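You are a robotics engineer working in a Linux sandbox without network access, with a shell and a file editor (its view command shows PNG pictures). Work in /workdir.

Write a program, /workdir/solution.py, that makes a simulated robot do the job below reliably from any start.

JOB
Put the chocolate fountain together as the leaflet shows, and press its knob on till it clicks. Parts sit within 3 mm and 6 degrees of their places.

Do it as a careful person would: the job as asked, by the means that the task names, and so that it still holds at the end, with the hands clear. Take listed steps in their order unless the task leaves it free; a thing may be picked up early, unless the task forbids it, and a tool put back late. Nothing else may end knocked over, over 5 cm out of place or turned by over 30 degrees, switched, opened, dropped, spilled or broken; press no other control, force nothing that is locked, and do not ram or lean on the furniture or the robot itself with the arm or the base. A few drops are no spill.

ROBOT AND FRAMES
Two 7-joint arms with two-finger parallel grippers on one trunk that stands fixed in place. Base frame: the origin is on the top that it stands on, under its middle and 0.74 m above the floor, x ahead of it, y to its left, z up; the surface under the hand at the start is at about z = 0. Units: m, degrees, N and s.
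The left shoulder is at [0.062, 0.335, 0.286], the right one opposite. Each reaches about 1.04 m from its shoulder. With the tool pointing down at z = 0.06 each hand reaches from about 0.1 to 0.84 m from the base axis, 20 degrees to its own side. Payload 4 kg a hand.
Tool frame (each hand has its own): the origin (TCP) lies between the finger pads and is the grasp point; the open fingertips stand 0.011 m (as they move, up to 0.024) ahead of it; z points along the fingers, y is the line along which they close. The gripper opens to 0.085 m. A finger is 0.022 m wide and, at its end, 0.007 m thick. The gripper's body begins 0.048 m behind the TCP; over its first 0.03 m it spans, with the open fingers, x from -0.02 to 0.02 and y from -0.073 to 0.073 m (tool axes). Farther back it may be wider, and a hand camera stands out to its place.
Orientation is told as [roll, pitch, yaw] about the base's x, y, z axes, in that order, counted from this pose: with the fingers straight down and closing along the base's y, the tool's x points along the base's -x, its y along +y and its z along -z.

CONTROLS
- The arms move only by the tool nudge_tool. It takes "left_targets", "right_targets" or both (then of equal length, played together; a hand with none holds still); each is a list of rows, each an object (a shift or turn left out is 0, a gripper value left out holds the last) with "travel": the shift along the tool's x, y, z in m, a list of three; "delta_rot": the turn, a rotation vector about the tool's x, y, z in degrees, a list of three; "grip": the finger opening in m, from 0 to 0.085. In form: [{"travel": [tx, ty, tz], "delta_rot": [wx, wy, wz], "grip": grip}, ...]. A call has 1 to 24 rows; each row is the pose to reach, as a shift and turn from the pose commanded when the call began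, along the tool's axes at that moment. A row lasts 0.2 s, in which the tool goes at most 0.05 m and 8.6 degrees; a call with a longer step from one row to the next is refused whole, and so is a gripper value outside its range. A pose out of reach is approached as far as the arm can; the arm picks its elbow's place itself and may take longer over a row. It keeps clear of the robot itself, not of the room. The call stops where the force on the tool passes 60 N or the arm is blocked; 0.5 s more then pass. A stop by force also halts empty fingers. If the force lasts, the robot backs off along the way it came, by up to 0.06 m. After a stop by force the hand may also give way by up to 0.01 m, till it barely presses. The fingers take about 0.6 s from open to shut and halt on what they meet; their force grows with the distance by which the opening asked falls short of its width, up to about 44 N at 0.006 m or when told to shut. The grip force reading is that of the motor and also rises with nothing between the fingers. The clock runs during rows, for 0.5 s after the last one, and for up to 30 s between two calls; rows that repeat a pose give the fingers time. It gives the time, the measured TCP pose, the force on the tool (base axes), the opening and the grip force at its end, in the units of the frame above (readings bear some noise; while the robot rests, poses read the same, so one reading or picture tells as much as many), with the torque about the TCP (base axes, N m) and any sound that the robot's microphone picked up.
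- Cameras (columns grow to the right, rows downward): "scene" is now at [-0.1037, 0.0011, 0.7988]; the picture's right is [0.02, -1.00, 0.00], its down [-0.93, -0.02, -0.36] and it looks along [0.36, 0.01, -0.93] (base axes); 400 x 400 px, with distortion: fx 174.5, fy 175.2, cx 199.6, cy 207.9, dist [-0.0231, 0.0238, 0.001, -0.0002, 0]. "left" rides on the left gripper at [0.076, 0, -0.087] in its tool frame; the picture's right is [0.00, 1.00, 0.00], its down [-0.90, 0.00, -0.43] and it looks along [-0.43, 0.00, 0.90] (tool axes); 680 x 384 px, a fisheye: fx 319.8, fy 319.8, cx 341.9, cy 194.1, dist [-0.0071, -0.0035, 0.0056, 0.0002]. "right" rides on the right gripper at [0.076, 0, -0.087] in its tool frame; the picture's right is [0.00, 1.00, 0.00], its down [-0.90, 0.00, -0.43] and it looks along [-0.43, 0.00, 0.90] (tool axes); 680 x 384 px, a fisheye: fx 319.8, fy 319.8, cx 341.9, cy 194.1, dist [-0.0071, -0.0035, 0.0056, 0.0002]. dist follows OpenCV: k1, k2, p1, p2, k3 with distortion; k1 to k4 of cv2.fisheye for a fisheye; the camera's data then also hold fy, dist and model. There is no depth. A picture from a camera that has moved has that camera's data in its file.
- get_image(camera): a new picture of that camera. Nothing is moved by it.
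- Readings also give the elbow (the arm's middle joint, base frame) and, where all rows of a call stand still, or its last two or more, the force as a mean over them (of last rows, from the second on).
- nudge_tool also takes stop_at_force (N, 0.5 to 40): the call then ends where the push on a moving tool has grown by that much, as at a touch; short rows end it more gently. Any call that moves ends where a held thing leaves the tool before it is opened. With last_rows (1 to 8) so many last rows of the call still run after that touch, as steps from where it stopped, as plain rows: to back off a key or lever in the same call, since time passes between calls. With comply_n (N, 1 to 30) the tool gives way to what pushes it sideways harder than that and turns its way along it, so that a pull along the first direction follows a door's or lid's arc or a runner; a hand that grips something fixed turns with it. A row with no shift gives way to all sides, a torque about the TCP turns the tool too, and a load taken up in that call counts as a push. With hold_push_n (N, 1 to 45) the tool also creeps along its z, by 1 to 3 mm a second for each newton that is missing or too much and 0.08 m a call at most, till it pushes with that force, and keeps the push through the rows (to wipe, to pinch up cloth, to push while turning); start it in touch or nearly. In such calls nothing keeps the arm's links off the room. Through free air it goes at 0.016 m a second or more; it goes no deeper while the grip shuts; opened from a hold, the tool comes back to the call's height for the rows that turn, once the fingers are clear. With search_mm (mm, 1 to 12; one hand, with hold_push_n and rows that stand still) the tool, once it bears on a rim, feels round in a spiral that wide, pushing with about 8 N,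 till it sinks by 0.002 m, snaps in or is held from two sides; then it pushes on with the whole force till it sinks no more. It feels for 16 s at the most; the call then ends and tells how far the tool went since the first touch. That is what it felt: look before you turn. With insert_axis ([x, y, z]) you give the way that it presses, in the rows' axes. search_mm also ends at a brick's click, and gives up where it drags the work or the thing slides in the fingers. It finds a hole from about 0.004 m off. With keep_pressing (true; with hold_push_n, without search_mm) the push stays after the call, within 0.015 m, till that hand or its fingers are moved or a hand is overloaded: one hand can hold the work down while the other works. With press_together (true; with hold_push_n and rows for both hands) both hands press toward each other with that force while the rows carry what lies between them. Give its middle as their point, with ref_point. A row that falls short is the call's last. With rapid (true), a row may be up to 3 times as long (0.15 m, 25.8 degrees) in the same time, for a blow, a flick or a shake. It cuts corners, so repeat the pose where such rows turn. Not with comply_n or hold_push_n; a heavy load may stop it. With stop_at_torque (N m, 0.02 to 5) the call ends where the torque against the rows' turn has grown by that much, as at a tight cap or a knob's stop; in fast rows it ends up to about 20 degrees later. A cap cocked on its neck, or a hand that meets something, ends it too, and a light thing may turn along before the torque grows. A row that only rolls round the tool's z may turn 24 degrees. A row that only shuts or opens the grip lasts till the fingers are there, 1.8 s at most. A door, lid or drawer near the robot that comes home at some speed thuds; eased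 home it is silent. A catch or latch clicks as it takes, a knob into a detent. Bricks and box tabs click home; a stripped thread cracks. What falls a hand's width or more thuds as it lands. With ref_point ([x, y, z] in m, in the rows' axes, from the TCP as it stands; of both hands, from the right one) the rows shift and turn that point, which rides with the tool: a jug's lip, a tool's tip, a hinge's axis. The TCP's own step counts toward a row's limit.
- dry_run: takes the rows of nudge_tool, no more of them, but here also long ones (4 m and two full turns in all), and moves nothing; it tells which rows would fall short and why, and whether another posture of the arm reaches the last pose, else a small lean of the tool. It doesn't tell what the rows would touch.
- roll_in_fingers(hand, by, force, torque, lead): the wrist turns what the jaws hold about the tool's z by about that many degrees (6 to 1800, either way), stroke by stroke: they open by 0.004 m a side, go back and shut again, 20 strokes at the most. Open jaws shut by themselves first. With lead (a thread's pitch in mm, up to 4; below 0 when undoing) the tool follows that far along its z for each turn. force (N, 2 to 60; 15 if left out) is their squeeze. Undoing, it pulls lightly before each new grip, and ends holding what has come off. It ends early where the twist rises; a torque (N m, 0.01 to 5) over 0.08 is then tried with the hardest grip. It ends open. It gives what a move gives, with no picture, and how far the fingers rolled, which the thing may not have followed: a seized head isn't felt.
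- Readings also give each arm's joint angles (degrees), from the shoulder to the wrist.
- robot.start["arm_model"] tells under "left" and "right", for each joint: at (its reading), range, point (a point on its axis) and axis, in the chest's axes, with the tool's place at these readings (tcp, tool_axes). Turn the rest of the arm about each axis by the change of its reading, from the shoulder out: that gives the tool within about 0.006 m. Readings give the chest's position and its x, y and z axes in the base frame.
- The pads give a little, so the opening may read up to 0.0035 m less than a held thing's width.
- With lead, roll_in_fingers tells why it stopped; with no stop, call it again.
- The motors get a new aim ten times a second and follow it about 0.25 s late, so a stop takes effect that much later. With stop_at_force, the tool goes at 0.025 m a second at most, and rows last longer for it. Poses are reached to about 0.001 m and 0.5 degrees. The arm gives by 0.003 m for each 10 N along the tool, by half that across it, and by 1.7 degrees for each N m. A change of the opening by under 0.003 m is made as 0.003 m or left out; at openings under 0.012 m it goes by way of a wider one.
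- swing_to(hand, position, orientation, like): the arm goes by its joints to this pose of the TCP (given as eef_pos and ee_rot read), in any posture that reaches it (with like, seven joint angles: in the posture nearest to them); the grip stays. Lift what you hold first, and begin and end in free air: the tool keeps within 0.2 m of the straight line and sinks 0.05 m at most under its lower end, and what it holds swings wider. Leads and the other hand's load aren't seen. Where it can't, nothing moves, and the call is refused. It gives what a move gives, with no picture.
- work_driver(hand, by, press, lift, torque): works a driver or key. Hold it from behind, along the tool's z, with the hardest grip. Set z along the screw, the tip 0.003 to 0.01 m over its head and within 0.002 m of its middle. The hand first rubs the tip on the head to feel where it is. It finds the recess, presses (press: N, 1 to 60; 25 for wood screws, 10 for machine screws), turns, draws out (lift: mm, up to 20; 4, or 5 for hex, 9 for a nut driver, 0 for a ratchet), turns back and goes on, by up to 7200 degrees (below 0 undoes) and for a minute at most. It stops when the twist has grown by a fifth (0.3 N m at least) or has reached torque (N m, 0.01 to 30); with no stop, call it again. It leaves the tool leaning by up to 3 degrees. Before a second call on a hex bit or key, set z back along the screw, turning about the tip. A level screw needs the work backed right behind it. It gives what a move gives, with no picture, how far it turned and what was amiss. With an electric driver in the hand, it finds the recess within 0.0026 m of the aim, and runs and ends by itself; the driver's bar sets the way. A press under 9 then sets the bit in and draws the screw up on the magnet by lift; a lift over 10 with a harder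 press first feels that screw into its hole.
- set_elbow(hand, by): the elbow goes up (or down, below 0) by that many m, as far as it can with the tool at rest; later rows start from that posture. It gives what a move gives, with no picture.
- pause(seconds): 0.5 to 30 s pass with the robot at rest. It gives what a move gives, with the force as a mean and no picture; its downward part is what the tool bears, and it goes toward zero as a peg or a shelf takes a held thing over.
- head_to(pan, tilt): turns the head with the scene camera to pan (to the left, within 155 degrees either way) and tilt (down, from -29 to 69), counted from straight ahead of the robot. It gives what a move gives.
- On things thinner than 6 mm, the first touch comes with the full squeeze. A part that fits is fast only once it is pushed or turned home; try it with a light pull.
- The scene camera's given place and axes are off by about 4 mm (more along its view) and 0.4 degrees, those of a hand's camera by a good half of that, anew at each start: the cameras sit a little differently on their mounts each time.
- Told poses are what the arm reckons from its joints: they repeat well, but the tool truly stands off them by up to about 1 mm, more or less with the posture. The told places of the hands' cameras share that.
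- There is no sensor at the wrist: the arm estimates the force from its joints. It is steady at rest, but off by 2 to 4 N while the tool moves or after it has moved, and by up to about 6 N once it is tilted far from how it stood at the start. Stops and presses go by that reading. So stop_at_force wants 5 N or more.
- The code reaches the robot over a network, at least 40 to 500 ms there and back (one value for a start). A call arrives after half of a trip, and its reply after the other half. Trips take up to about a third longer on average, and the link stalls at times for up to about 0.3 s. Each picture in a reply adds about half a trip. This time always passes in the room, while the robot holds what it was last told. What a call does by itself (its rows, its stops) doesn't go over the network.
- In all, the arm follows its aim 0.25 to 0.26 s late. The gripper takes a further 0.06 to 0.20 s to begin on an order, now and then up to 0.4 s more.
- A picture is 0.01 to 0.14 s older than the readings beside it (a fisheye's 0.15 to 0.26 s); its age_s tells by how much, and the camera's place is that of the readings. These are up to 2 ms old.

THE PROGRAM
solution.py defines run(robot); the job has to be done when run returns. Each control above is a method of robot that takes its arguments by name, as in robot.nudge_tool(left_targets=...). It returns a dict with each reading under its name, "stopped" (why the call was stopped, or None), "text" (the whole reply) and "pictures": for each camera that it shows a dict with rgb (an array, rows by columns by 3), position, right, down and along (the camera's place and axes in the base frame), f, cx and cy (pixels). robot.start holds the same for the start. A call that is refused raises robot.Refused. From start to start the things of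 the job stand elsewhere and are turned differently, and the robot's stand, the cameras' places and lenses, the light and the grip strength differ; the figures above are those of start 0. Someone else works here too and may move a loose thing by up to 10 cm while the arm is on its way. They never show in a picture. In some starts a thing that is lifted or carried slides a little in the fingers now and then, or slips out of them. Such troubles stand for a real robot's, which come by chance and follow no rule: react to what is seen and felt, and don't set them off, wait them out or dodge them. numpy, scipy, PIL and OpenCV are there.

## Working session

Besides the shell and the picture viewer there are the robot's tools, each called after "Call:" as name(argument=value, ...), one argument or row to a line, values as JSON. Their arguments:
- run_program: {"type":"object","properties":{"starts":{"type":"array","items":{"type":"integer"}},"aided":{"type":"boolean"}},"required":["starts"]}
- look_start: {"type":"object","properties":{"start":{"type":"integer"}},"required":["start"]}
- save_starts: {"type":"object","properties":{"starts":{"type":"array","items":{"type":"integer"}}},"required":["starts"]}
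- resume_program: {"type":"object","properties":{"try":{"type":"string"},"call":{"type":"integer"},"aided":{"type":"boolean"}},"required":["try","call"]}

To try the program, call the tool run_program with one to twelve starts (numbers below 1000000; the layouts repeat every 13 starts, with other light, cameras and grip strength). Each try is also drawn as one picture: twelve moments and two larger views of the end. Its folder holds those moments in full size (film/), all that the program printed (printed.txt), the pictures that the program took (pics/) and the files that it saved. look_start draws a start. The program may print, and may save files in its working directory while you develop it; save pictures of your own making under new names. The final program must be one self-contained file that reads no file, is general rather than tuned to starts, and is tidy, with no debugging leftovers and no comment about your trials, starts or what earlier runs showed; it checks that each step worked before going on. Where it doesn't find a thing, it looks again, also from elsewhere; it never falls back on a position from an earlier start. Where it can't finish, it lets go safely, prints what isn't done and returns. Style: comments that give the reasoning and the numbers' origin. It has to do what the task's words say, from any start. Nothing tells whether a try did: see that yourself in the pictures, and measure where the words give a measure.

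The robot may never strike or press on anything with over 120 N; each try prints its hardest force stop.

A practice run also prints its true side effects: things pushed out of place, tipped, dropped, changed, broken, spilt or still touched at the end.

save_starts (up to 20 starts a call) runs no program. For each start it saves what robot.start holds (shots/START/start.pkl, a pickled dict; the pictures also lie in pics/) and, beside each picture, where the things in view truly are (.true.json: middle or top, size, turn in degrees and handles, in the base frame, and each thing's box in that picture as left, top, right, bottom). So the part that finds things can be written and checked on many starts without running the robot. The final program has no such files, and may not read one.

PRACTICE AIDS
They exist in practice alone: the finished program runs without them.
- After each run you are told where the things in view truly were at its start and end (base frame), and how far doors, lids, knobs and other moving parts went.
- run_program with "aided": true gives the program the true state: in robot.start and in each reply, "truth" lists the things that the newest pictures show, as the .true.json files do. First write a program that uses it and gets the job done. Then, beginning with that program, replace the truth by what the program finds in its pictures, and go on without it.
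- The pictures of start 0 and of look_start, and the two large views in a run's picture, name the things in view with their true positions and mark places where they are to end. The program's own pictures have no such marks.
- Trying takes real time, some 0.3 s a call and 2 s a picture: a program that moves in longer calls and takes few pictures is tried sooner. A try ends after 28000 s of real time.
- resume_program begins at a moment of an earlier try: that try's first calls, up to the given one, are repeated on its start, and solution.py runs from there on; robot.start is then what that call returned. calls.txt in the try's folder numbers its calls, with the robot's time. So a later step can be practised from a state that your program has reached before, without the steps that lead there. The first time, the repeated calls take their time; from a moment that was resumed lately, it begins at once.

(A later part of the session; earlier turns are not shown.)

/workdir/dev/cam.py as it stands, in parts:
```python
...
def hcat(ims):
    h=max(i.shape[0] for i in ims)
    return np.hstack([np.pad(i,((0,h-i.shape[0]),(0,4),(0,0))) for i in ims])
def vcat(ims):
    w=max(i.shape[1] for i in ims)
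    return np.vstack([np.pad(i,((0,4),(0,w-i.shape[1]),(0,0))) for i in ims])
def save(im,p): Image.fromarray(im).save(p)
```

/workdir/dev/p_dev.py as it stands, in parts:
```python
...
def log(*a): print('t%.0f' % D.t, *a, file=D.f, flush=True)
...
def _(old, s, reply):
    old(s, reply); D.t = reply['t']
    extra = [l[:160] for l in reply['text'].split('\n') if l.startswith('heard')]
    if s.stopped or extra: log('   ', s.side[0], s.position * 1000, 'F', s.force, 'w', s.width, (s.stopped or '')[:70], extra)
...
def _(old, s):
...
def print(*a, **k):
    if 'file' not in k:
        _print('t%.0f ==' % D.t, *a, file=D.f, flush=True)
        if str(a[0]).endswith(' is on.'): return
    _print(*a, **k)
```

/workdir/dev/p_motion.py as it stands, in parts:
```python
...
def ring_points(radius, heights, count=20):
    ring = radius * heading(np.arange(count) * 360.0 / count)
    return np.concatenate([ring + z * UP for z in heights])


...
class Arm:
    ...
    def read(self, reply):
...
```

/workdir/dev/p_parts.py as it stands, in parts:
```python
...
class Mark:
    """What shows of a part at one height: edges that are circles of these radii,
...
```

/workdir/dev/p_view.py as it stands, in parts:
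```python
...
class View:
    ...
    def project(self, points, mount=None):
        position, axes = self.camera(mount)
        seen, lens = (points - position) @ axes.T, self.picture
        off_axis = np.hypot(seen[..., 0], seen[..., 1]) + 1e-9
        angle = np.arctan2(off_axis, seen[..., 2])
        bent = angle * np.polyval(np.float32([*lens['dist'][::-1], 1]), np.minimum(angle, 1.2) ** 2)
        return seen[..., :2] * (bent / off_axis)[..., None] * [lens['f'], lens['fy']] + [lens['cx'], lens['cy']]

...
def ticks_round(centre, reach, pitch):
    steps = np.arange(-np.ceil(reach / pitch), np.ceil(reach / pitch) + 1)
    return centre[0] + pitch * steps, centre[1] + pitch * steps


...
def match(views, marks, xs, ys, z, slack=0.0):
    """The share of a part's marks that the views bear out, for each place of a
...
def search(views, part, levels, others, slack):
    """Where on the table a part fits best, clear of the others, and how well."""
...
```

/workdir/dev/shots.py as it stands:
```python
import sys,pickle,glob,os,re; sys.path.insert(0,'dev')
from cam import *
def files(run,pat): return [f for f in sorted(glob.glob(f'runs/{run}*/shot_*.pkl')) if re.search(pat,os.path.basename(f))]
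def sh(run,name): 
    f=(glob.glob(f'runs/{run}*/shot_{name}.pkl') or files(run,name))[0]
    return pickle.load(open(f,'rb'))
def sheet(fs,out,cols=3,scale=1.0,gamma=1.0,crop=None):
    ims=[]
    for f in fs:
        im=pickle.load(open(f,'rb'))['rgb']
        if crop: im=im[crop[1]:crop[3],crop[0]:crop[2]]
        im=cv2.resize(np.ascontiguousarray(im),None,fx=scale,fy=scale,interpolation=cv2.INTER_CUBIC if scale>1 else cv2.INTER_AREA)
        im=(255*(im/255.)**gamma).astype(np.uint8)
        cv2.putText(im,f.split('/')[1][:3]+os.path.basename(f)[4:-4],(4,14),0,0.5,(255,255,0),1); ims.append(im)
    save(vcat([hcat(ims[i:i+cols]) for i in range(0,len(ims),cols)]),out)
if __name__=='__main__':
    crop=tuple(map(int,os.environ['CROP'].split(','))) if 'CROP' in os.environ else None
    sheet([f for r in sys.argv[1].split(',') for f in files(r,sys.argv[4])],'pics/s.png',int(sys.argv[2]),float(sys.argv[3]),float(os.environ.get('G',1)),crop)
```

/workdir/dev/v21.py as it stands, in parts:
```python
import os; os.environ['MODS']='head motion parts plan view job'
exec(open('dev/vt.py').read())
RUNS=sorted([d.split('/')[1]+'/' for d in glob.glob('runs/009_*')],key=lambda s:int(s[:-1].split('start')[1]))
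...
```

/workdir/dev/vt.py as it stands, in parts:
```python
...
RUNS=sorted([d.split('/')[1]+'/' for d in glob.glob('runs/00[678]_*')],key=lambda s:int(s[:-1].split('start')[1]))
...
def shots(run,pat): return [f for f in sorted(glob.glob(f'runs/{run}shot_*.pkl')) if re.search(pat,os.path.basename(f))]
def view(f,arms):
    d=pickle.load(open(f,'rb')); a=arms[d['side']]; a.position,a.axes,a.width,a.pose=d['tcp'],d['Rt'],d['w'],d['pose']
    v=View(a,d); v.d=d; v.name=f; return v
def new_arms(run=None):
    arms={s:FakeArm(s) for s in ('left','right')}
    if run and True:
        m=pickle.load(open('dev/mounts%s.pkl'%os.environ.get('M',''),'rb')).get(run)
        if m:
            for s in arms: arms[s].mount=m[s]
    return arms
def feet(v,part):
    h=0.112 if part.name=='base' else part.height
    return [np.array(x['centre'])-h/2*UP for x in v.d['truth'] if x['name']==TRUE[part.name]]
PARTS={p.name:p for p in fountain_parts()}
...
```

Call:
run_program(
  starts=[0,2,7,8,9,11,12,16],
  aided=true,
)

```text
start 0: the program ran to its end; ended at 521 s after 342 calls; force stops 0; side effects: none; picture: runs/010_start0/film.png
truly, at the start (base frame, m): chocolate fountain base middle [0.225, 0.023, 0.056], turned -108.0 degrees; orange seal ring middle [0.155, 0.197, 0.015], turned -90.0 degrees; fountain basin middle [0.235, 0.352, 0.026], turned -90.0 degrees; auger middle [0.305, 0.197, 0.105], turned -90.0 degrees; fountain column middle [0.23, 0.197, 0.095], turned -90.0 degrees; spacer ring middle [0.155, -0.153, 0.021], turned -90.0 degrees; large tier middle [0.283, -0.188, 0.028], turned -90.0 degrees; spacer ring middle [0.155, -0.219, 0.021], turned -90.0 degrees; middle tier middle [0.295, -0.318, 0.028], turned -90.0 degrees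; spacer ring middle [0.155, -0.285, 0.021], turned -90.0 degrees; small tier middle [0.227, -0.39, 0.028], turned -90.0 degrees; fountain crown middle [0.155, -0.353, 0.024], turned -90.0 degrees; auger knob middle [0.21, -0.288, 0.022], turned -90.0 degrees; leaflet middle [0.526, 0.033, 0.133], turned -84.0 degrees; checked napkin middle [0.498, -0.354, 0.022], its own corners [[0.587, -0.297, 0.001], [0.525, -0.405, 0.001], [0.519, -0.43, 0.001], [0.391, -0.235, 0.001]], 26% lying open; tiers board middle [0.235, -0.278, 0.005], turned -90.0 degrees
truly, at the end (base frame, m): chocolate fountain base middle [0.225, 0.023, 0.056], turned -108.0 degrees; fountain basin middle [0.224, 0.023, 0.096], turned 170.0 degrees; auger middle [0.224, 0.023, 0.189], turned -89.0 degrees; fountain column middle [0.224, 0.024, 0.179], turned -90.0 degrees; spacer ring middle [0.223, 0.025, 0.169], turned -129.0 degrees; large tier middle [0.224, 0.023, 0.14], turned -103.0 degrees; spacer ring middle [0.224, 0.024, 0.123], turned -110.0 degrees; middle tier middle [0.224, 0.025, 0.186], turned -109.0 degrees; spacer ring middle [0.224, 0.024, 0.215], turned 161.0 degrees; small tier middle [0.224, 0.024, 0.232], turned -160.0 degrees; fountain crown middle [0.223, 0.024, 0.264], turned -144.0 degrees; auger knob middle [0.224, 0.023, 0.284], turned -145.0 degrees; basin board middle [0.235, 0.302, 0.018], turned -90.0 degrees; tiers board middle [0.235, -0.278, 0.005], turned -90.0 degrees; yellow t-shirt middle [0.513, 0.391, 0.032], its own corners (two of the hem, then the upper outer ends) [[0.434, 0.387, 0.001], [0.506, 0.395, 0.001], [0.562, 0.293, 0.001], [0.459, 0.468, 0.001]], the middle of its top edge [0.597, 0.369, 0.005], 21% lying open; checked napkin middle [0.498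, -0.354, 0.022], its own corners [[0.587, -0.297, 0.001], [0.525, -0.405, 0.001], [0.519, -0.43, 0.001], [0.391, -0.235, 0.001]], 26% lying open

start 2: the program ran to its end; ended at 546 s after 342 calls; force stops 0; side effects: none; picture: runs/010_start2/film.png
truly, at the start (base frame, m): chocolate fountain base middle [0.217, 0.015, 0.056], turned -113.0 degrees; orange seal ring middle [0.155, 0.197, 0.015], turned -90.0 degrees; fountain basin middle [0.235, 0.352, 0.026], turned -90.0 degrees; auger middle [0.305, 0.197, 0.105], turned -90.0 degrees; fountain column middle [0.23, 0.197, 0.095], turned -90.0 degrees; spacer ring middle [0.155, -0.153, 0.021], turned -90.0 degrees; large tier middle [0.283, -0.188, 0.028], turned -90.0 degrees; spacer ring middle [0.155, -0.219, 0.021], turned -90.0 degrees; middle tier middle [0.295, -0.318, 0.028], turned -90.0 degrees; spacer ring middle [0.155, -0.285, 0.021], turned -90.0 degrees; small tier middle [0.227, -0.39, 0.028], turned -90.0 degrees; fountain crown middle [0.155, -0.353, 0.024], turned -90.0 degrees; auger knob middle [0.21, -0.288, 0.022], turned -90.0 degrees; leaflet middle [0.553, -0.003, 0.133], turned -88.0 degrees; checked napkin middle [0.498, -0.354, 0.022], its own corners [[0.587, -0.296, 0.001], [0.525, -0.405, 0.001], [0.519, -0.43, 0.001], [0.391, -0.235, 0.001]], 26% lying open; tiers board middle [0.235, -0.278, 0.005], turned -90.0 degrees
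truly, at the end (base frame, m): chocolate fountain base middle [0.217, 0.015, 0.056], turned -113.0 degrees; fountain basin middle [0.217, 0.016, 0.096], turned -180.0 degrees; auger middle [0.217, 0.015, 0.189], turned -91.0 degrees; fountain column middle [0.217, 0.017, 0.179], turned -88.0 degrees; spacer ring middle [0.217, 0.017, 0.169], turned -120.0 degrees; large tier middle [0.216, 0.017, 0.14], turned -100.0 degrees; spacer ring middle [0.216, 0.017, 0.123], turned -110.0 degrees; middle tier middle [0.217, 0.017, 0.186], turned -110.0 degrees; spacer ring middle [0.217, 0.017, 0.215], turned 160.0 degrees; small tier middle [0.217, 0.017, 0.232], turned -160.0 degrees; fountain crown middle [0.216, 0.017, 0.264], turned -140.0 degrees; auger knob middle [0.217, 0.015, 0.284], turned -130.0 degrees; basin board middle [0.235, 0.302, 0.018], turned -90.0 degrees; tiers board middle [0.235, -0.278, 0.005], turned -90.0 degrees; yellow t-shirt middle [0.513, 0.391, 0.032], its own corners (two of the hem, then the upper outer ends) [[0.434, 0.387, 0.001], [0.506, 0.395, 0.001], [0.562, 0.293, 0.001], [0.458, 0.468, 0.001]], the middle of its top edge [0.597, 0.369, 0.005], 21% lying open; checked napkin middle [0.498, -0.354, 0.022], its own corners [[0.587, -0.296, 0.001], [0.525, -0.405, 0.001], [0.519, -0.43, 0.001], [0.391, -0.235, 0.001]], 26% lying open

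start 7: the program ran to its end; ended at 619 s after 343 calls; force stops 0; side effects: none; picture: runs/010_start7/film.png
truly, at the start (base frame, m): chocolate fountain base middle [0.204, 0.018, 0.056], turned -113.0 degrees; orange seal ring middle [0.155, 0.197, 0.015], turned -90.0 degrees; fountain basin middle [0.235, 0.352, 0.026], turned -90.0 degrees; auger middle [0.305, 0.197, 0.105], turned -90.0 degrees; fountain column middle [0.23, 0.197, 0.095], turned -90.0 degrees; spacer ring middle [0.155, -0.153, 0.021], turned -90.0 degrees; large tier middle [0.283, -0.188, 0.028], turned -90.0 degrees; spacer ring middle [0.155, -0.219, 0.021], turned -90.0 degrees; middle tier middle [0.295, -0.318, 0.028], turned -90.0 degrees; spacer ring middle [0.155, -0.285, 0.021], turned -90.0 degrees; small tier middle [0.227, -0.39, 0.028], turned -90.0 degrees; fountain crown middle [0.155, -0.353, 0.024], turned -90.0 degrees; auger knob middle [0.21, -0.288, 0.022], turned -90.0 degrees; leaflet middle [0.525, 0.017, 0.133], turned -89.0 degrees; tiers board middle [0.235, -0.278, 0.005], turned -90.0 degrees; checked napkin middle [0.498, -0.354, 0.022], its own corners [[0.587, -0.296, 0.001], [0.525, -0.405, 0.001], [0.519, -0.43, 0.001], [0.391, -0.235, 0.001]], 26% lying open
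truly, at the end (base frame, m): chocolate fountain base middle [0.204, 0.018, 0.056], turned -113.0 degrees; fountain basin middle [0.204, 0.019, 0.096], turned 160.0 degrees; auger middle [0.204, 0.018, 0.189], turned -90.0 degrees; fountain column middle [0.204, 0.019, 0.179], turned -90.0 degrees; spacer ring middle [0.203, 0.019, 0.169], turned -120.0 degrees; large tier middle [0.203, 0.02, 0.14], turned -90.0 degrees; spacer ring middle [0.204, 0.02, 0.123], turned -100.0 degrees; middle tier middle [0.204, 0.019, 0.186], turned -110.0 degrees; spacer ring middle [0.204, 0.019, 0.215], turned 171.0 degrees; small tier middle [0.203, 0.02, 0.232], turned -160.0 degrees; fountain crown middle [0.203, 0.019, 0.264], turned -130.0 degrees; auger knob middle [0.204, 0.018, 0.284], turned -152.0 degrees; basin board middle [0.235, 0.302, 0.018], turned -90.0 degrees; tiers board middle [0.235, -0.278, 0.005], turned -90.0 degrees; yellow t-shirt middle [0.513, 0.391, 0.032], its own corners (two of the hem, then the upper outer ends) [[0.434, 0.387, 0.001], [0.506, 0.395, 0.001], [0.562, 0.293, 0.001], [0.458, 0.468, 0.001]], the middle of its top edge [0.597, 0.369, 0.005], 21% lying open; checked napkin middle [0.498, -0.354, 0.022], its own corners [[0.587, -0.296, 0.001], [0.525, -0.405, 0.001], [0.519, -0.43, 0.001], [0.391, -0.235, 0.001]], 26% lying open

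start 8: the program ran to its end; ended at 545 s after 342 calls; force stops 0; side effects: none; picture: runs/010_start8/film.png
truly, at the start (base frame, m): chocolate fountain base middle [0.185, 0.001, 0.056], turned -73.0 degrees; orange seal ring middle [0.155, 0.197, 0.015], turned -90.0 degrees; fountain basin middle [0.235, 0.352, 0.026], turned -90.0 degrees; auger middle [0.305, 0.197, 0.105], turned -90.0 degrees; fountain column middle [0.23, 0.197, 0.095], turned -90.0 degrees; spacer ring middle [0.155, -0.153, 0.021], turned -90.0 degrees; large tier middle [0.283, -0.188, 0.028], turned -90.0 degrees; spacer ring middle [0.155, -0.219, 0.021], turned -90.0 degrees; middle tier middle [0.295, -0.318, 0.028], turned -90.0 degrees; spacer ring middle [0.155, -0.285, 0.021], turned -90.0 degrees; small tier middle [0.227, -0.39, 0.028], turned -90.0 degrees; fountain crown middle [0.155, -0.353, 0.024], turned -90.0 degrees; auger knob middle [0.21, -0.288, 0.022], turned -90.0 degrees; leaflet middle [0.523, 0.031, 0.133], turned -87.0 degrees; tiers board middle [0.235, -0.278, 0.005], turned -90.0 degrees; checked napkin middle [0.498, -0.354, 0.022], its own corners [[0.587, -0.296, 0.001], [0.525, -0.405, 0.001], [0.519, -0.43, 0.001], [0.391, -0.235, 0.001]], 26% lying open
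truly, at the end (base frame, m): chocolate fountain base middle [0.185, 0.001, 0.056], turned -73.0 degrees; fountain basin middle [0.184, 0.001, 0.096], turned -80.0 degrees; auger middle [0.185, 0.001, 0.189], turned -90.0 degrees; fountain column middle [0.184, 0.002, 0.179], turned -92.0 degrees; spacer ring middle [0.184, 0.002, 0.169], turned -120.0 degrees; large tier middle [0.184, 0.002, 0.14], turned -90.0 degrees; spacer ring middle [0.183, 0.002, 0.123], turned -100.0 degrees; middle tier middle [0.184, 0.002, 0.186], turned -99.0 degrees; spacer ring middle [0.184, 0.003, 0.215], turned 171.0 degrees; small tier middle [0.183, 0.002, 0.232], turned -150.0 degrees; fountain crown middle [0.184, 0.003, 0.264], turned -130.0 degrees; auger knob middle [0.185, 0.001, 0.284], turned -131.0 degrees; basin board middle [0.235, 0.302, 0.018], turned -90.0 degrees; tiers board middle [0.235, -0.278, 0.005], turned -90.0 degrees; yellow t-shirt middle [0.513, 0.391, 0.032], its own corners (two of the hem, then the upper outer ends) [[0.434, 0.387, 0.001], [0.506, 0.395, 0.001], [0.562, 0.293, 0.001], [0.458, 0.468, 0.001]], the middle of its top edge [0.597, 0.369, 0.005], 21% lying open; checked napkin middle [0.498, -0.354, 0.022], its own corners [[0.587, -0.296, 0.001], [0.525, -0.405, 0.001], [0.519, -0.43, 0.001], [0.391, -0.235, 0.001]], 26% lying open

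start 9: the program ran to its end; ended at 542 s after 306 calls; force stops 0; side effects: none; picture: runs/010_start9/film.png
truly, at the start (base frame, m): chocolate fountain base middle [0.211, 0.002, 0.056], turned -83.0 degrees; orange seal ring middle [0.155, 0.197, 0.015], turned -90.0 degrees; fountain basin middle [0.235, 0.352, 0.026], turned -90.0 degrees; auger middle [0.305, 0.197, 0.105], turned -90.0 degrees; fountain column middle [0.23, 0.197, 0.095], turned -90.0 degrees; spacer ring middle [0.155, -0.153, 0.021], turned -90.0 degrees; large tier middle [0.283, -0.188, 0.028], turned -90.0 degrees; spacer ring middle [0.155, -0.219, 0.021], turned -90.0 degrees; middle tier middle [0.295, -0.318, 0.028], turned -90.0 degrees; spacer ring middle [0.155, -0.285, 0.021], turned -90.0 degrees; small tier middle [0.227, -0.39, 0.028], turned -90.0 degrees; fountain crown middle [0.155, -0.353, 0.024], turned -90.0 degrees; auger knob middle [0.21, -0.288, 0.022], turned -90.0 degrees; leaflet middle [0.521, 0.035, 0.133], turned -94.0 degrees; checked napkin middle [0.498, -0.354, 0.022], its own corners [[0.587, -0.297, 0.001], [0.525, -0.405, 0.001], [0.519, -0.43, 0.001], [0.391, -0.235, 0.001]], 26% lying open; tiers board middle [0.235, -0.278, 0.005], turned -90.0 degrees
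truly, at the end (base frame, m): chocolate fountain base middle [0.211, 0.002, 0.056], turned -83.0 degrees; fountain basin middle [0.211, 0.002, 0.096], turned -100.0 degrees; auger middle [0.222, 0.279, 0.021], turned -133.0 degrees; fountain column middle [0.23, 0.197, 0.095], turned -90.0 degrees; spacer ring middle [0.155, -0.153, 0.021], turned -90.0 degrees; large tier middle [0.283, -0.188, 0.028], turned -90.0 degrees; spacer ring middle [0.155, -0.219, 0.021], turned -90.0 degrees; middle tier middle [0.295, -0.318, 0.028], turned -90.0 degrees; spacer ring middle [0.155, -0.285, 0.021], turned -90.0 degrees; small tier middle [0.227, -0.39, 0.028], turned -90.0 degrees; fountain crown middle [0.155, -0.353, 0.024], turned -90.0 degrees; auger knob middle [0.21, -0.288, 0.022], turned -90.0 degrees; basin board middle [0.235, 0.302, 0.018], turned -90.0 degrees; tiers board middle [0.235, -0.278, 0.005], turned -90.0 degrees; yellow t-shirt middle [0.513, 0.391, 0.032], its own corners (two of the hem, then the upper outer ends) [[0.434, 0.387, 0.001], [0.506, 0.395, 0.001], [0.562, 0.293, 0.001], [0.459, 0.468, 0.001]], the middle of its top edge [0.597, 0.369, 0.005], 21% lying open; checked napkin middle [0.498, -0.354, 0.022], its own corners [[0.587, -0.297, 0.001], [0.525, -0.405, 0.001], [0.519, -0.43, 0.001], [0.391, -0.235, 0.001]], 26% lying open
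The auger stopped 18 mm over its seat.
The auger is no longer where it was.
The auger is no longer where it was.
The auger is no longer where it was.
The auger is no longer where it was.
The auger is no longer where it was.
Stopped, since the auger would not go on. Still to be put on: auger, column, spacer, large tier, spacer, middle tier, spacer, small tier, crown, knob.

start 11: the program ran to its end; ended at 612 s after 383 calls; force stops 0; side effects: none; picture: runs/010_start11/film.png
truly, at the start (base frame, m): chocolate fountain base middle [0.218, 0.014, 0.056], turned -92.0 degrees; orange seal ring middle [0.155, 0.197, 0.015], turned -90.0 degrees; fountain basin middle [0.235, 0.352, 0.026], turned -90.0 degrees; auger middle [0.305, 0.197, 0.105], turned -90.0 degrees; fountain column middle [0.23, 0.197, 0.095], turned -90.0 degrees; spacer ring middle [0.155, -0.153, 0.021], turned -90.0 degrees; large tier middle [0.283, -0.188, 0.028], turned -90.0 degrees; spacer ring middle [0.155, -0.219, 0.021], turned -90.0 degrees; middle tier middle [0.295, -0.318, 0.028], turned -90.0 degrees; spacer ring middle [0.155, -0.285, 0.021], turned -90.0 degrees; small tier middle [0.227, -0.39, 0.028], turned -90.0 degrees; fountain crown middle [0.155, -0.353, 0.024], turned -90.0 degrees; auger knob middle [0.21, -0.288, 0.022], turned -90.0 degrees; leaflet middle [0.523, 0.023, 0.133], turned -87.0 degrees; checked napkin middle [0.498, -0.354, 0.022], its own corners [[0.587, -0.296, 0.001], [0.525, -0.405, 0.001], [0.519, -0.43, 0.001], [0.391, -0.235, 0.001]], 26% lying open; tiers board middle [0.235, -0.278, 0.005], turned -90.0 degrees
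truly, at the end (base frame, m): chocolate fountain base middle [0.218, 0.014, 0.056], turned -92.0 degrees; fountain basin middle [0.218, 0.015, 0.096], turned 180.0 degrees; auger middle [0.217, 0.014, 0.189], turned -90.0 degrees; fountain column middle [0.218, 0.015, 0.179], turned -89.0 degrees; spacer ring middle [0.217, 0.015, 0.169], turned -120.0 degrees; large tier middle [0.217, 0.016, 0.14], turned -100.0 degrees; spacer ring middle [0.218, 0.015, 0.123], turned -110.0 degrees; middle tier middle [0.217, 0.015, 0.186], turned -107.0 degrees; spacer ring middle [0.218, 0.015, 0.215], turned 161.0 degrees; small tier middle [0.218, 0.015, 0.232], turned -160.0 degrees; fountain crown middle [0.218, 0.015, 0.264], turned -140.0 degrees; auger knob middle [0.217, 0.014, 0.284], turned -130.0 degrees; basin board middle [0.235, 0.302, 0.018], turned -90.0 degrees; tiers board middle [0.235, -0.278, 0.005], turned -90.0 degrees; yellow t-shirt middle [0.513, 0.391, 0.032], its own corners (two of the hem, then the upper outer ends) [[0.434, 0.387, 0.001], [0.506, 0.395, 0.001], [0.562, 0.293, 0.001], [0.458, 0.468, 0.001]], the middle of its top edge [0.597, 0.369, 0.005], 21% lying open; checked napkin middle [0.498, -0.354, 0.022], its own corners [[0.587, -0.296, 0.001], [0.525, -0.405, 0.001], [0.519, -0.43, 0.001], [0.391, -0.235, 0.001]], 26% lying open
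The auger is no longer where it was.

start 12: the program ran to its end; ended at 616 s after 390 calls; force stops 0; side effects: none; picture: runs/010_start12/film.png
truly, at the start (base frame, m): chocolate fountain base middle [0.186, 0.019, 0.056], turned -90.0 degrees; orange seal ring middle [0.155, 0.197, 0.015], turned -90.0 degrees; fountain basin middle [0.235, 0.352, 0.026], turned -90.0 degrees; auger middle [0.305, 0.197, 0.105], turned -90.0 degrees; fountain column middle [0.23, 0.197, 0.095], turned -90.0 degrees; spacer ring middle [0.155, -0.153, 0.021], turned -90.0 degrees; large tier middle [0.283, -0.188, 0.028], turned -90.0 degrees; spacer ring middle [0.155, -0.219, 0.021], turned -90.0 degrees; middle tier middle [0.295, -0.318, 0.028], turned -90.0 degrees; spacer ring middle [0.155, -0.285, 0.021], turned -90.0 degrees; small tier middle [0.227, -0.39, 0.028], turned -90.0 degrees; fountain crown middle [0.155, -0.353, 0.024], turned -90.0 degrees; auger knob middle [0.21, -0.288, 0.022], turned -90.0 degrees; leaflet middle [0.538, 0.023, 0.133], turned -84.0 degrees; checked napkin middle [0.498, -0.354, 0.022], its own corners [[0.587, -0.297, 0.001], [0.525, -0.405, 0.001], [0.519, -0.43, 0.001], [0.391, -0.235, 0.001]], 26% lying open; tiers board middle [0.235, -0.278, 0.005], turned -90.0 degrees
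truly, at the end (base frame, m): chocolate fountain base middle [0.186, 0.019, 0.056], turned -90.0 degrees; fountain basin middle [0.187, 0.019, 0.096], turned -100.0 degrees; auger middle [0.187, 0.019, 0.189], turned -91.0 degrees; fountain column middle [0.186, 0.019, 0.179], turned -90.0 degrees; large tier middle [0.185, 0.02, 0.14], turned -90.0 degrees; middle tier middle [0.186, 0.02, 0.186], turned -110.0 degrees; spacer ring middle [0.186, 0.02, 0.215], turned 171.0 degrees; small tier middle [0.186, 0.02, 0.232], turned -161.0 degrees; fountain crown middle [0.186, 0.02, 0.264], turned -140.0 degrees; auger knob middle [0.187, 0.019, 0.284], turned -131.0 degrees; basin board middle [0.235, 0.302, 0.018], turned -90.0 degrees; tiers board middle [0.235, -0.278, 0.005], turned -90.0 degrees; yellow t-shirt middle [0.513, 0.391, 0.032], its own corners (two of the hem, then the upper outer ends) [[0.434, 0.387, 0.001], [0.506, 0.395, 0.001], [0.562, 0.293, 0.001], [0.459, 0.468, 0.001]], the middle of its top edge [0.597, 0.369, 0.005], 21% lying open; checked napkin middle [0.498, -0.354, 0.022], its own corners [[0.587, -0.297, 0.001], [0.525, -0.405, 0.001], [0.519, -0.43, 0.001], [0.391, -0.235, 0.001]], 26% lying open
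The small tier slipped out of the fingers.

start 16: the program ran to its end; ended at 618 s after 384 calls; force stops 0; side effects: none; picture: runs/010_start16/film.png
truly, at the start (base frame, m): chocolate fountain base middle [0.201, 0.028, 0.056], turned -75.0 degrees; orange seal ring middle [0.155, 0.197, 0.015], turned -90.0 degrees; fountain basin middle [0.235, 0.352, 0.026], turned -90.0 degrees; auger middle [0.305, 0.197, 0.105], turned -90.0 degrees; fountain column middle [0.23, 0.197, 0.095], turned -90.0 degrees; spacer ring middle [0.155, -0.153, 0.021], turned -90.0 degrees; large tier middle [0.283, -0.188, 0.028], turned -90.0 degrees; spacer ring middle [0.155, -0.219, 0.021], turned -90.0 degrees; middle tier middle [0.295, -0.318, 0.028], turned -90.0 degrees; spacer ring middle [0.155, -0.285, 0.021], turned -90.0 degrees; small tier middle [0.227, -0.39, 0.028], turned -90.0 degrees; fountain crown middle [0.155, -0.353, 0.024], turned -90.0 degrees; auger knob middle [0.21, -0.288, 0.022], turned -90.0 degrees; leaflet middle [0.521, 0.021, 0.133], turned -96.0 degrees; tiers board middle [0.235, -0.278, 0.005], turned -90.0 degrees; checked napkin middle [0.498, -0.354, 0.022], its own corners [[0.587, -0.297, 0.001], [0.525, -0.405, 0.001], [0.519, -0.43, 0.001], [0.391, -0.235, 0.001]], 26% lying open
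truly, at the end (base frame, m): chocolate fountain base middle [0.201, 0.028, 0.056], turned -75.0 degrees; fountain basin middle [0.2, 0.028, 0.096], turned -180.0 degrees; auger middle [0.201, 0.028, 0.189], turned -91.0 degrees; fountain column middle [0.2, 0.029, 0.179], turned -86.0 degrees; spacer ring middle [0.199, 0.029, 0.169], turned -120.0 degrees; large tier middle [0.199, 0.029, 0.14], turned -93.0 degrees; spacer ring middle [0.199, 0.029, 0.123], turned -110.0 degrees; middle tier middle [0.199, 0.029, 0.186], turned -107.0 degrees; spacer ring middle [0.199, 0.029, 0.215], turned 170.0 degrees; small tier middle [0.199, 0.029, 0.232], turned -150.0 degrees; fountain crown middle [0.2, 0.029, 0.264], turned -134.0 degrees; auger knob middle [0.201, 0.028, 0.284], turned -131.0 degrees; basin board middle [0.235, 0.302, 0.018], turned -90.0 degrees; tiers board middle [0.235, -0.278, 0.005], turned -90.0 degrees; yellow t-shirt middle [0.513, 0.391, 0.032], its own corners (two of the hem, then the upper outer ends) [[0.434, 0.387, 0.001], [0.506, 0.395, 0.001], [0.562, 0.293, 0.001], [0.459, 0.468, 0.001]], the middle of its top edge [0.597, 0.369, 0.005], 21% lying open; checked napkin middle [0.498, -0.354, 0.022], its own corners [[0.587, -0.297, 0.001], [0.525, -0.405, 0.001], [0.519, -0.43, 0.001], [0.391, -0.235, 0.001]], 26% lying open
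The basin is no longer where it was.
```

```bash
cd /workdir; cp solution.py dev/sol_010.py; grep -n -A32 "AUGER" runs/010_start9/log.txt | grep -v search | head -40 | cut -c1-200; grep -A8 "AUGER" runs/010_start11/log.txt | grep -v search| cut -c1-170
```

```text
48:t162 AUGER ('left', 'merit 2.89', array([304.1, 198. , 201.7, 290. ,   0. ]), np.float64(290.0))
49-t169    020_auger_look auger score 0.24 off [ 0.6 -0.7] err [-0.2  0.4  0. ]
50-t172    021_auger_pick auger score 0.22 off [ 0.2 -0.3] err [-0.   0.1  0. ]
51-t175    grip 0.0079 33.4
52-t181    022_auger_gate basin score 0.42 off [0.  0.2] err [-0.3  0.4  0. ]
53-t184    023_auger_hover auger score 0.22 off [-4.2  5.9] err [-4.5  6.3  1. ]
54-t187     l [212.9   2.7 304.3] F [-0.1  0.2  1. ] w 0.0079 stopped in row 7 (left hand): the force on the tool changed by as much []
55-t187    short 18.6
56-t204    FELT [212.9   2.4 304. ]
57-t205     l [212.8   3.2 304. ] F [-1.4 -0.6  0. ] w 0.0079 stopped in row 3 (left hand): the force on the tool changed by as much []
58-t205    short 18.3
59-t223     l [303.6 198.7 220.2] F [-0.3  0.9 -1.2] w 0.0079 stopped in row 13 (left hand): the force on the tool changed by as muc []
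60-t223    short 18.5
61-t225 == The auger stopped 18 mm over its seat.
62-t225 SURVEY (1,)
74-t273   views 10 [array([ 1.9,  2.3,  4.7,  0. , -0. ,  0.1]), array([ 0.9,  0.1, -3.8,  0.1, -0.2, -0.2])]
75:t273 AUGER ('left', 'merit 2.92', array([280.2, 234.8, 201.7, 180. ,   0. ]), np.float64(180.0))
76-t286    034_auger_look auger score 0.04 off None err [ 58.2 -44.2  84. ] tilt 90
77-t286 == The auger is no longer where it was.
78-t286 SURVEY (2,)
90-t335   views 10 [array([ 1.9,  2.3,  4.7,  0. , -0. ,  0.1]), array([ 0.9,  0.1, -3.8,  0.1, -0.2, -0.2])]
91:t335 AUGER ('right', 'merit 2.62', array([ 386.7, -375. ,  203.7,   10. ,  -15. ]), np.float64(40.0))
92-t352    045_auger_look auger score 0.09 off None err [ 168.1 -653.4   84. ] tilt 90
93-t352 == The auger is no longer where it was.
94-t352 SURVEY (3,)
106-t402   views 10 [array([ 1.9,  2.3,  4.7,  0. , -0. ,  0.1]), array([ 0.9,  0.1, -3.8,  0.1, -0.2, -0.2])]
107:t402 AUGER ('right', 'merit 2.66', array([ 354.4, -411.9,  201.7,  130. ,    0. ]), np.float64(110.0))
108-t416    056_auger_look auger score 0.07 off None err [ 132.4 -690.9   84. ] tilt 90
109-t416 == The auger is no longer where it was.
110-t416 SURVEY (4,)
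122-t459   views 10 [array([ 1.9,  2.3,  4.7,  0. , -0. ,  0.1]), array([ 0.9,  0.1, -3.8,  0.1, -0.2, -0.2])]
123:t459 AUGER ('left', 'merit 2.92', array([280.5, 236.6, 201.7, 180. ,   0. ]), np.float64(180.0))
124-t477    067_auger_look auger score 0.04 off None err [ 58.5 -42.4  84. ] tilt 90
125-t477 == The auger is no longer where it was.
126-t477 SURVEY (5,)
138-t527   views 10 [array([ 1.9,  2.3,  4.7,  0. , -0. ,  0.1]), array([ 0.9,  0.1, -3.8,  0.1, -0.2, -0.2])]
139:t527 AUGER ('right', 'merit 2.61', array([ 357.6, -339.7,  201.7,  150. ,    0. ]), np.float64(160.0))
140-t540    078_auger_look auger score 0.11 off None err [ 135.6 -618.7   84. ] tilt 90
141-t540 == The auger is no longer where it was.
142-t540 == Stopped, since the auger would not go on. Still to be put on: auger, column, spacer, large tier, spacer, middle tier, spacer, small tier, crown, knob.
t175 AUGER ('left', 'merit 2.90', array([304.2, 199.3, 201.7, 180. ,   0. ]), np.float64(180.0))
t182    020_auger_look auger score 0.26 off [ 0.1 -1.6] err [-0.8  0.7  0. ]
t184    021_auger_pick auger score 0.22 off [-4.3  0.1] err [-5.1  0.9  0. ]
t186 == The auger is no longer where it was.
t186 SURVEY (1,)
--
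t233 AUGER ('left', 'merit 2.91', array([304.6, 199.3, 201.7, 230. ,   0. ]), np.float64(230.0))
t247    032_auger_look auger score 0.27 off [-0.2 -0.7] err [-0.5  1.6  0. ]
t249    033_auger_pick auger score 0.26 off [ 0.1 -0.6] err [-0.4  1.   0. ]
t253    grip 0.008 25.3
t259    034_auger_gate basin score 0.39 off [0.  0.7] err [0.4 1.  0. ]
t262    035_auger_hover auger score 0.69 off [-0.9  0.2] err [-0.5  0.3  1. ]
t266     l [219.4  13.9 286.5] F [0.9 1.5 1.1] w 0.008 stopped in row 12 (left hand): the force on the tool changed by as muc []
t266    short 0.8
t270 == The auger is on.
```

```bash
cd /workdir; cat > dev/st.py <<'E'
import sys,glob,re,collections,numpy as np
np.set_printoptions(suppress=True,precision=1,linewidth=200)
R=collections.defaultdict(list); S=collections.defaultdict(list)
for f in [f for r in sys.argv[1:] for f in glob.glob('runs/%s_*/log.txt'%r)]:
    s=int(f.split('start')[1].split('/')[0]); last=None
    for l in open(f):
        m=re.search(r'\d+_(\w+)_(\w+) ([\w ]+) score (\S+) off (None|\[.*?\]) ?(?:err \[(.*?)\])?',l)
        if m:
            st=m[2]+('2' if m[2]=='pick'==last else ''); last=m[2]; name=m[1]
            if m[5]!='None': R[m[1],st].append((float(m[4]),np.linalg.norm(np.fromstring(m[5][1:-1],sep=' ')),np.linalg.norm(np.fromstring(m[6],sep=' ')[:2]) if m[6] else 0,s))
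            else: print('none',s,l.strip()[:100])
        m=re.search(r'short (\S+)',l)
        if m: S[name].append(float(m[1]))
for name in S:
    print('%-10s'%name,' | '.join('%s %.2f off %.1f err %.1f(%d)'%(st[:2],r[:,0].min(),r[:,1].max(),r[:,2].max(),r[r[:,2].argmax(),3]) for st in('look','pick','pick2','gate','hover') for r in [np.array(R[name,st])] if len(r)),'| short %.1f %.1f'%(min(S[name]),max(S[name])))
E
python3 dev/st.py 010; grep -h "auger_hover\|column_hover" runs/010*/log.txt | cut -c5-100; CROP=190,84,490,384 G=.7 python3 dev/shots.py 010_start9,010_start11 4 1.1 'auger_(gate|hover)'
```

```text
none 16 t148    016_basin_pick basin score 0.09 off None err [ 20.3 -23.6   0. ]
none 9 t286    034_auger_look auger score 0.04 off None err [ 58.2 -44.2  84. ] tilt 90
none 9 t352    045_auger_look auger score 0.09 off None err [ 168.1 -653.4   84. ] tilt 90
none 9 t416    056_auger_look auger score 0.07 off None err [ 132.4 -690.9   84. ] tilt 90
none 9 t477    067_auger_look auger score 0.04 off None err [ 58.5 -42.4  84. ] tilt 90
none 9 t540    078_auger_look auger score 0.11 off None err [ 135.6 -618.7   84. ] tilt 90
seal       lo 0.42 off 2.1 err 2.0(7) | pi 0.44 off 0.5 err 1.9(7) | pi 0.45 off 0.7 err 1.8(7) | ga 0.22 off 2.2 err 2.5(12) | ho 0.34 off 1.6 err 1.6(9) | short -1.5 0.1
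basin      lo 0.31 off 1.0 err 1.3(0) | pi 0.29 off 0.9 err 1.3(7) | pi 0.27 off 0.9 err 1.4(16) | ho 0.26 off 2.3 err 2.5(7) | short -0.2 0.5
auger      lo 0.20 off 1.7 err 1.7(12) | pi 0.21 off 4.3 err 5.2(11) | ga 0.38 off 1.8 err 1.6(0) | ho 0.22 off 7.2 err 7.7(9) | short -0.1 18.6
column     lo 0.42 off 1.4 err 1.2(0) | pi 0.35 off 0.6 err 1.6(7) | pi 0.31 off 0.6 err 1.6(0) | ga 0.36 off 2.8 err 2.1(0) | ho 0.43 off 1.4 err 1.1(16) | short -0.6 0.2
spacer     lo 0.35 off 1.3 err 1.6(7) | pi 0.42 off 0.7 err 1.7(7) | pi 0.48 off 0.9 err 1.6(7) | ga 0.32 off 1.5 err 1.2(16) | ho 0.41 off 1.5 err 2.3(0) | short -0.7 0.6
largetier  lo 0.45 off 0.9 err 0.9(7) | pi 0.38 off 0.5 err 1.1(0) | pi 0.36 off 0.6 err 1.2(12) | ga 0.25 off 1.1 err 1.1(2) | ho 0.28 off 1.4 err 1.7(2) | short -0.2 2.5
middletier lo 0.49 off 1.1 err 1.0(0) | pi 0.46 off 0.4 err 1.3(12) | pi 0.40 off 0.4 err 1.3(0) | ga 0.35 off 1.3 err 1.2(8) | ho 0.31 off 1.2 err 2.1(2) | short -0.3 0.3
smalltier  lo 0.41 off 0.7 err 1.2(7) | pi 0.33 off 0.4 err 1.6(7) | pi 0.30 off 0.4 err 1.7(7) | ga 0.36 off 1.1 err 1.2(7) | ho 0.30 off 1.6 err 2.2(0) | short -0.6 0.5
crown      lo 0.37 off 0.9 err 1.3(7) | pi 0.44 off 0.7 err 1.3(7) | pi 0.50 off 0.9 err 1.4(7) | ga 0.32 off 1.5 err 1.2(8) | ho 0.33 off 1.8 err 2.6(0) | short -1.0 1.2
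knob       lo 0.32 off 2.6 err 2.5(11) | pi 0.32 off 0.8 err 1.9(0) | pi 0.32 off 1.1 err 1.7(0) | ga 0.36 off 1.3 err 1.3(12) | ho 0.45 off 1.7 err 1.7(0) | short -0.3 3.8
    023_auger_hover auger score 0.66 off [-0.3 -0.6] err [0.8 0.6 1. ]
    028_column_hover column score 0.48 off [-0.1  0.6] err [0.5 1.  0. ]
    035_auger_hover auger score 0.69 off [-0.9  0.2] err [-0.5  0.3  1. ]
    040_column_hover column score 0.48 off [-0.3 -0.1] err [-0.2 -0.   0. ]
    023_auger_hover auger score 0.65 off [1.1 0.3] err [-0.1  0.1  2. ]
    028_column_hover column score 0.46 off [ 1.1 -0.3] err [ 0.7 -0.2  0. ]
    035_auger_hover auger score 0.69 off [-0.2  0. ] err [0.2 0.7 0. ]
    040_column_hover column score 0.43 off [ 0.1 -0.8] err [ 1.1 -0.3  0. ]
    023_auger_hover auger score 0.55 off [-0.   0.9] err [0.  1.3 0. ]
    028_column_hover column score 0.45 off [-0.4 -0. ] err [0.1 0.1 0. ]
    023_auger_hover auger score 0.70 off [ 0.4 -0.8] err [-0.7 -1.1  0. ]
    028_column_hover column score 0.51 off [0.3 1.4] err [-0.3 -0.5  0. ] tilt 1
    023_auger_hover auger score 0.35 off [-0.1 -1.8] err [-0.9 -0.1  0. ]
    028_column_hover column score 0.49 off [ 0.7 -0. ] err [-0.3 -0.5  0. ]
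    023_auger_hover auger score 0.22 off [-4.2  5.9] err [-4.5  6.3  1. ]
```

View /workdir/pics/s.png

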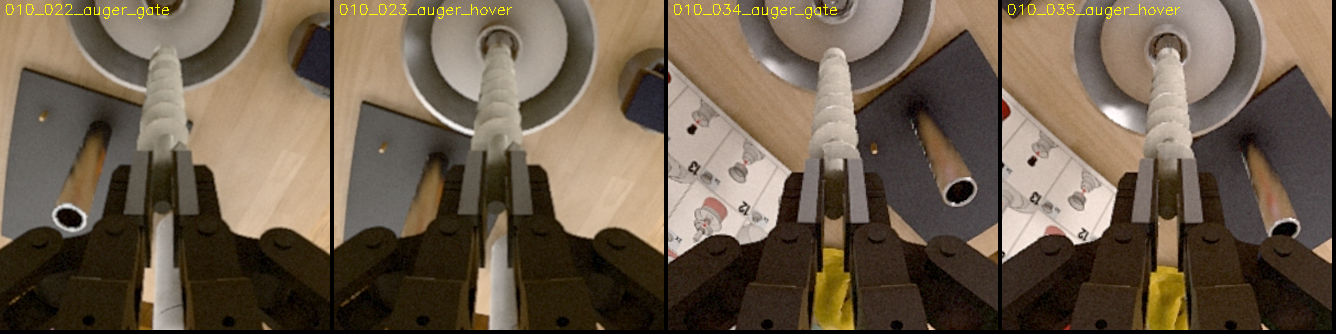

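```bash
cd /workdir; cat > dev/v22.py <<'E'
exec(open('dev/vt.py').read())
RUNS+=sorted(d.split('/')[1]+'/' for d in glob.glob('runs/010_*'))
p=PARTS['auger']; L=[]
for run in RUNS:
    if 'start1/' in run: continue
    arms=new_arms(run); row=[]
    for f in shots(run,'_auger_(gate|hover)')[:2]:
        v=view(f,arms); v.arm.mount=v.d.get('mount',v.arm.mount); ft=feet(v,p)[0]
        u,w=v.project(ft).round().astype(int); im=cv2.resize((255*(v.d['rgb'][w-32:w+40,u-24:u+24]/255.)**.8).astype(np.uint8),None,fx=3,fy=3,interpolation=cv2.INTER_CUBIC)
        for a,b in (v.project(ring_points(.009,[0],12)+ft)-[u-24,w-32]+.5)*3-.5: im[int(b),int(a)]=(255,0,0)
        cv2.putText(im,'%s b%d'%(run[9:-1],v.d['pose'][3]%360),(2,12),0,.45,(255,255,0),1); row.append(im)
    L.append((v.d['pose'][3]%360,hcat(row)))
L.sort(key=lambda a:a[0]); print([int(l[0]) for l in L]); L=[l[1] for l in L][::-1]; L=L[:8]+L[8::4]
save(vcat([hcat(L[i:i+4]) for i in range(0,len(L),4)]),'pics/s.png')
E
python3 dev/v22.py
```

```text
[180, 180, 180, 180, 180, 180, 180, 180, 190, 230, 230, 230, 230, 230, 230, 230, 230, 230, 240, 280, 280, 280, 290, 290]
```

View /workdir/pics/s.png

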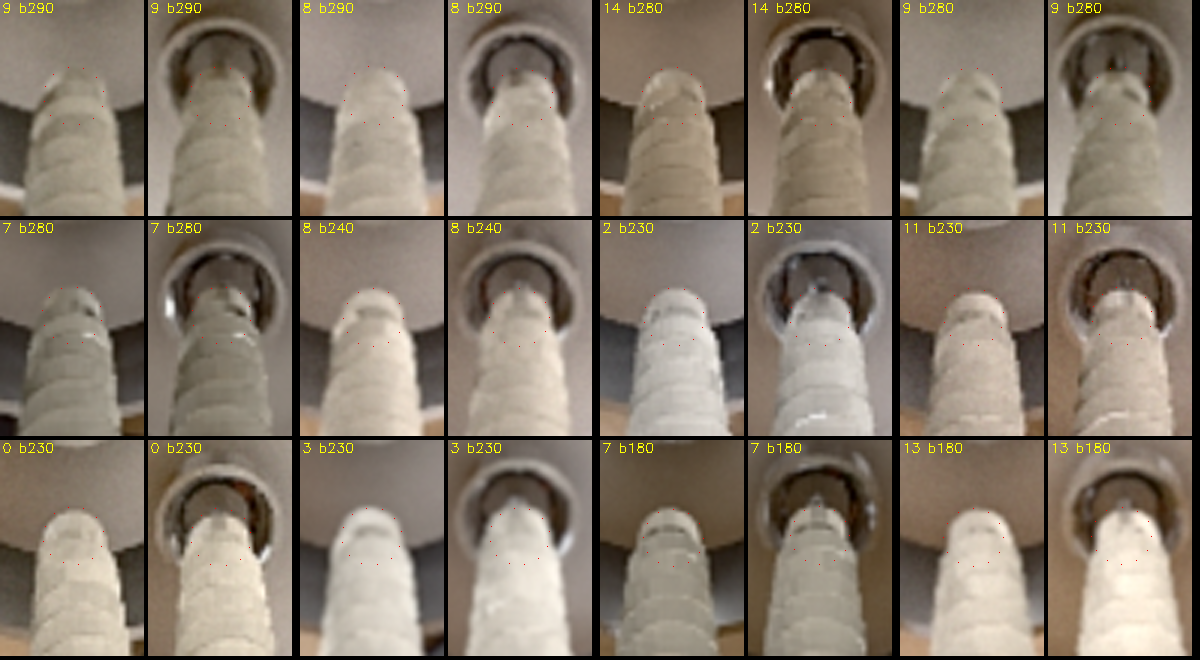

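```bash
cd /workdir; cat > dev/v23.py <<'E'
exec(open('dev/vt.py').read())
RUNS+=sorted(d.split('/')[1]+'/' for d in glob.glob('runs/01*_*'))
for name in ('auger','column'):
  p=PARTS[name]; R=[]
  for run in RUNS:
    if 'start1/' in run: continue
    arms=new_arms(run); F=shots(run,'_%s_(gate|hover)'%name)[:2]
    if len(F)<2: continue
    V=[view(f,arms) for f in F]; a=V[0].arm; a.mount=V[0].d.get('mount',a.mount); ft=feet(V[1],p)
    if not ft: continue
    ft=ft[0]; V[0].told_position+=V[1].d['tcp']-V[0].d['tcp']
    xs,ys=ticks_round(ft,.016,.0007); d=np.hypot(xs-ft[0],ys[:,None]-ft[1]); sc=match(V,[Mark(0,(p.foot,),near_half=True)],xs,ys,ft[2])
    R.append((sc[d<.002].max(),sc[d>.004].max()))
  R=np.array(R); R=R[np.argsort(R[:,0])]; print(name); print(R.T)
E
python3 dev/v23.py; grep -B5 -A3 "slipped" runs/010_start12/log.txt | cut -c1-200; grep "search small" runs/010_start12/log.txt | tail -1; grep -A3 "SURVEY (1" runs/010_start16/log.txt | cut -c1-150
```

```text
auger
[[0.18 0.27 0.34 0.44 0.56 0.58 0.58 0.59 0.6  0.6  0.6  0.61 0.62 0.63 0.63 0.64 0.65 0.65 0.66 0.68 0.69 0.7  0.7  0.74]
 [0.26 0.22 0.3  0.21 0.24 0.35 0.26 0.29 0.26 0.32 0.25 0.29 0.31 0.27 0.26 0.31 0.32 0.23 0.3  0.27 0.27 0.24 0.32 0.25]]
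column
[[0.36 0.37 0.38 0.38 0.4  0.4  0.44 0.45 0.45 0.46 0.47 0.47 0.47 0.47 0.48 0.48 0.49 0.49 0.5  0.51 0.51 0.51 0.51]
 [0.14 0.19 0.14 0.12 0.13 0.1  0.12 0.13 0.16 0.16 0.12 0.12 0.12 0.13 0.13 0.18 0.15 0.11 0.13 0.1  0.17 0.13 0.11]]
t449    054_smalltier_look small tier score 0.51 off [0.1 0.3] err [ 0.2 -0.7 -0. ]
t451    055_smalltier_pick small tier score 0.49 off [0.2 0.2] err [ 0.4 -0.5 -0. ]
t454    056_smalltier_pick small tier score 0.40 off [0.2 0.2] err [ 0.3 -0.5 -0. ]
t456    grip 0.0406 22.9
t458     r [ 235.  -390.7   97.7] F [ 1.6 -0.6 -1.8] w 0.0109 stopped in row 1 (right hand): the held thing left the tool; the comma []
t461 == The small tier slipped out of the fingers.
t461 SURVEY (1,)
t509    search basin [185.9  17.8  80. ] score 0.22 err [-1.1 -1.2  0. ]
t509    search small tier [ 226.4 -399.7   10. ] score 0.48 err [-0.6 -0.7 -0. ]
t509    search small tier [ 226.4 -399.7   10. ] score 0.48 err [-0.6 -0.7 -0. ]
t151 SURVEY (1,)
t200    search base [200.5  28.8   0. ] score 0.45 err [-0.5  0.8  0. ]
t200    search basin [214.9 374.9  10. ] score 0.46 err [-0.1 -0.1  0. ]
t200    search large tier [ 283.4 -187.9   10. ] score 0.54 err [ 0.4  0.1 -0. ]
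```

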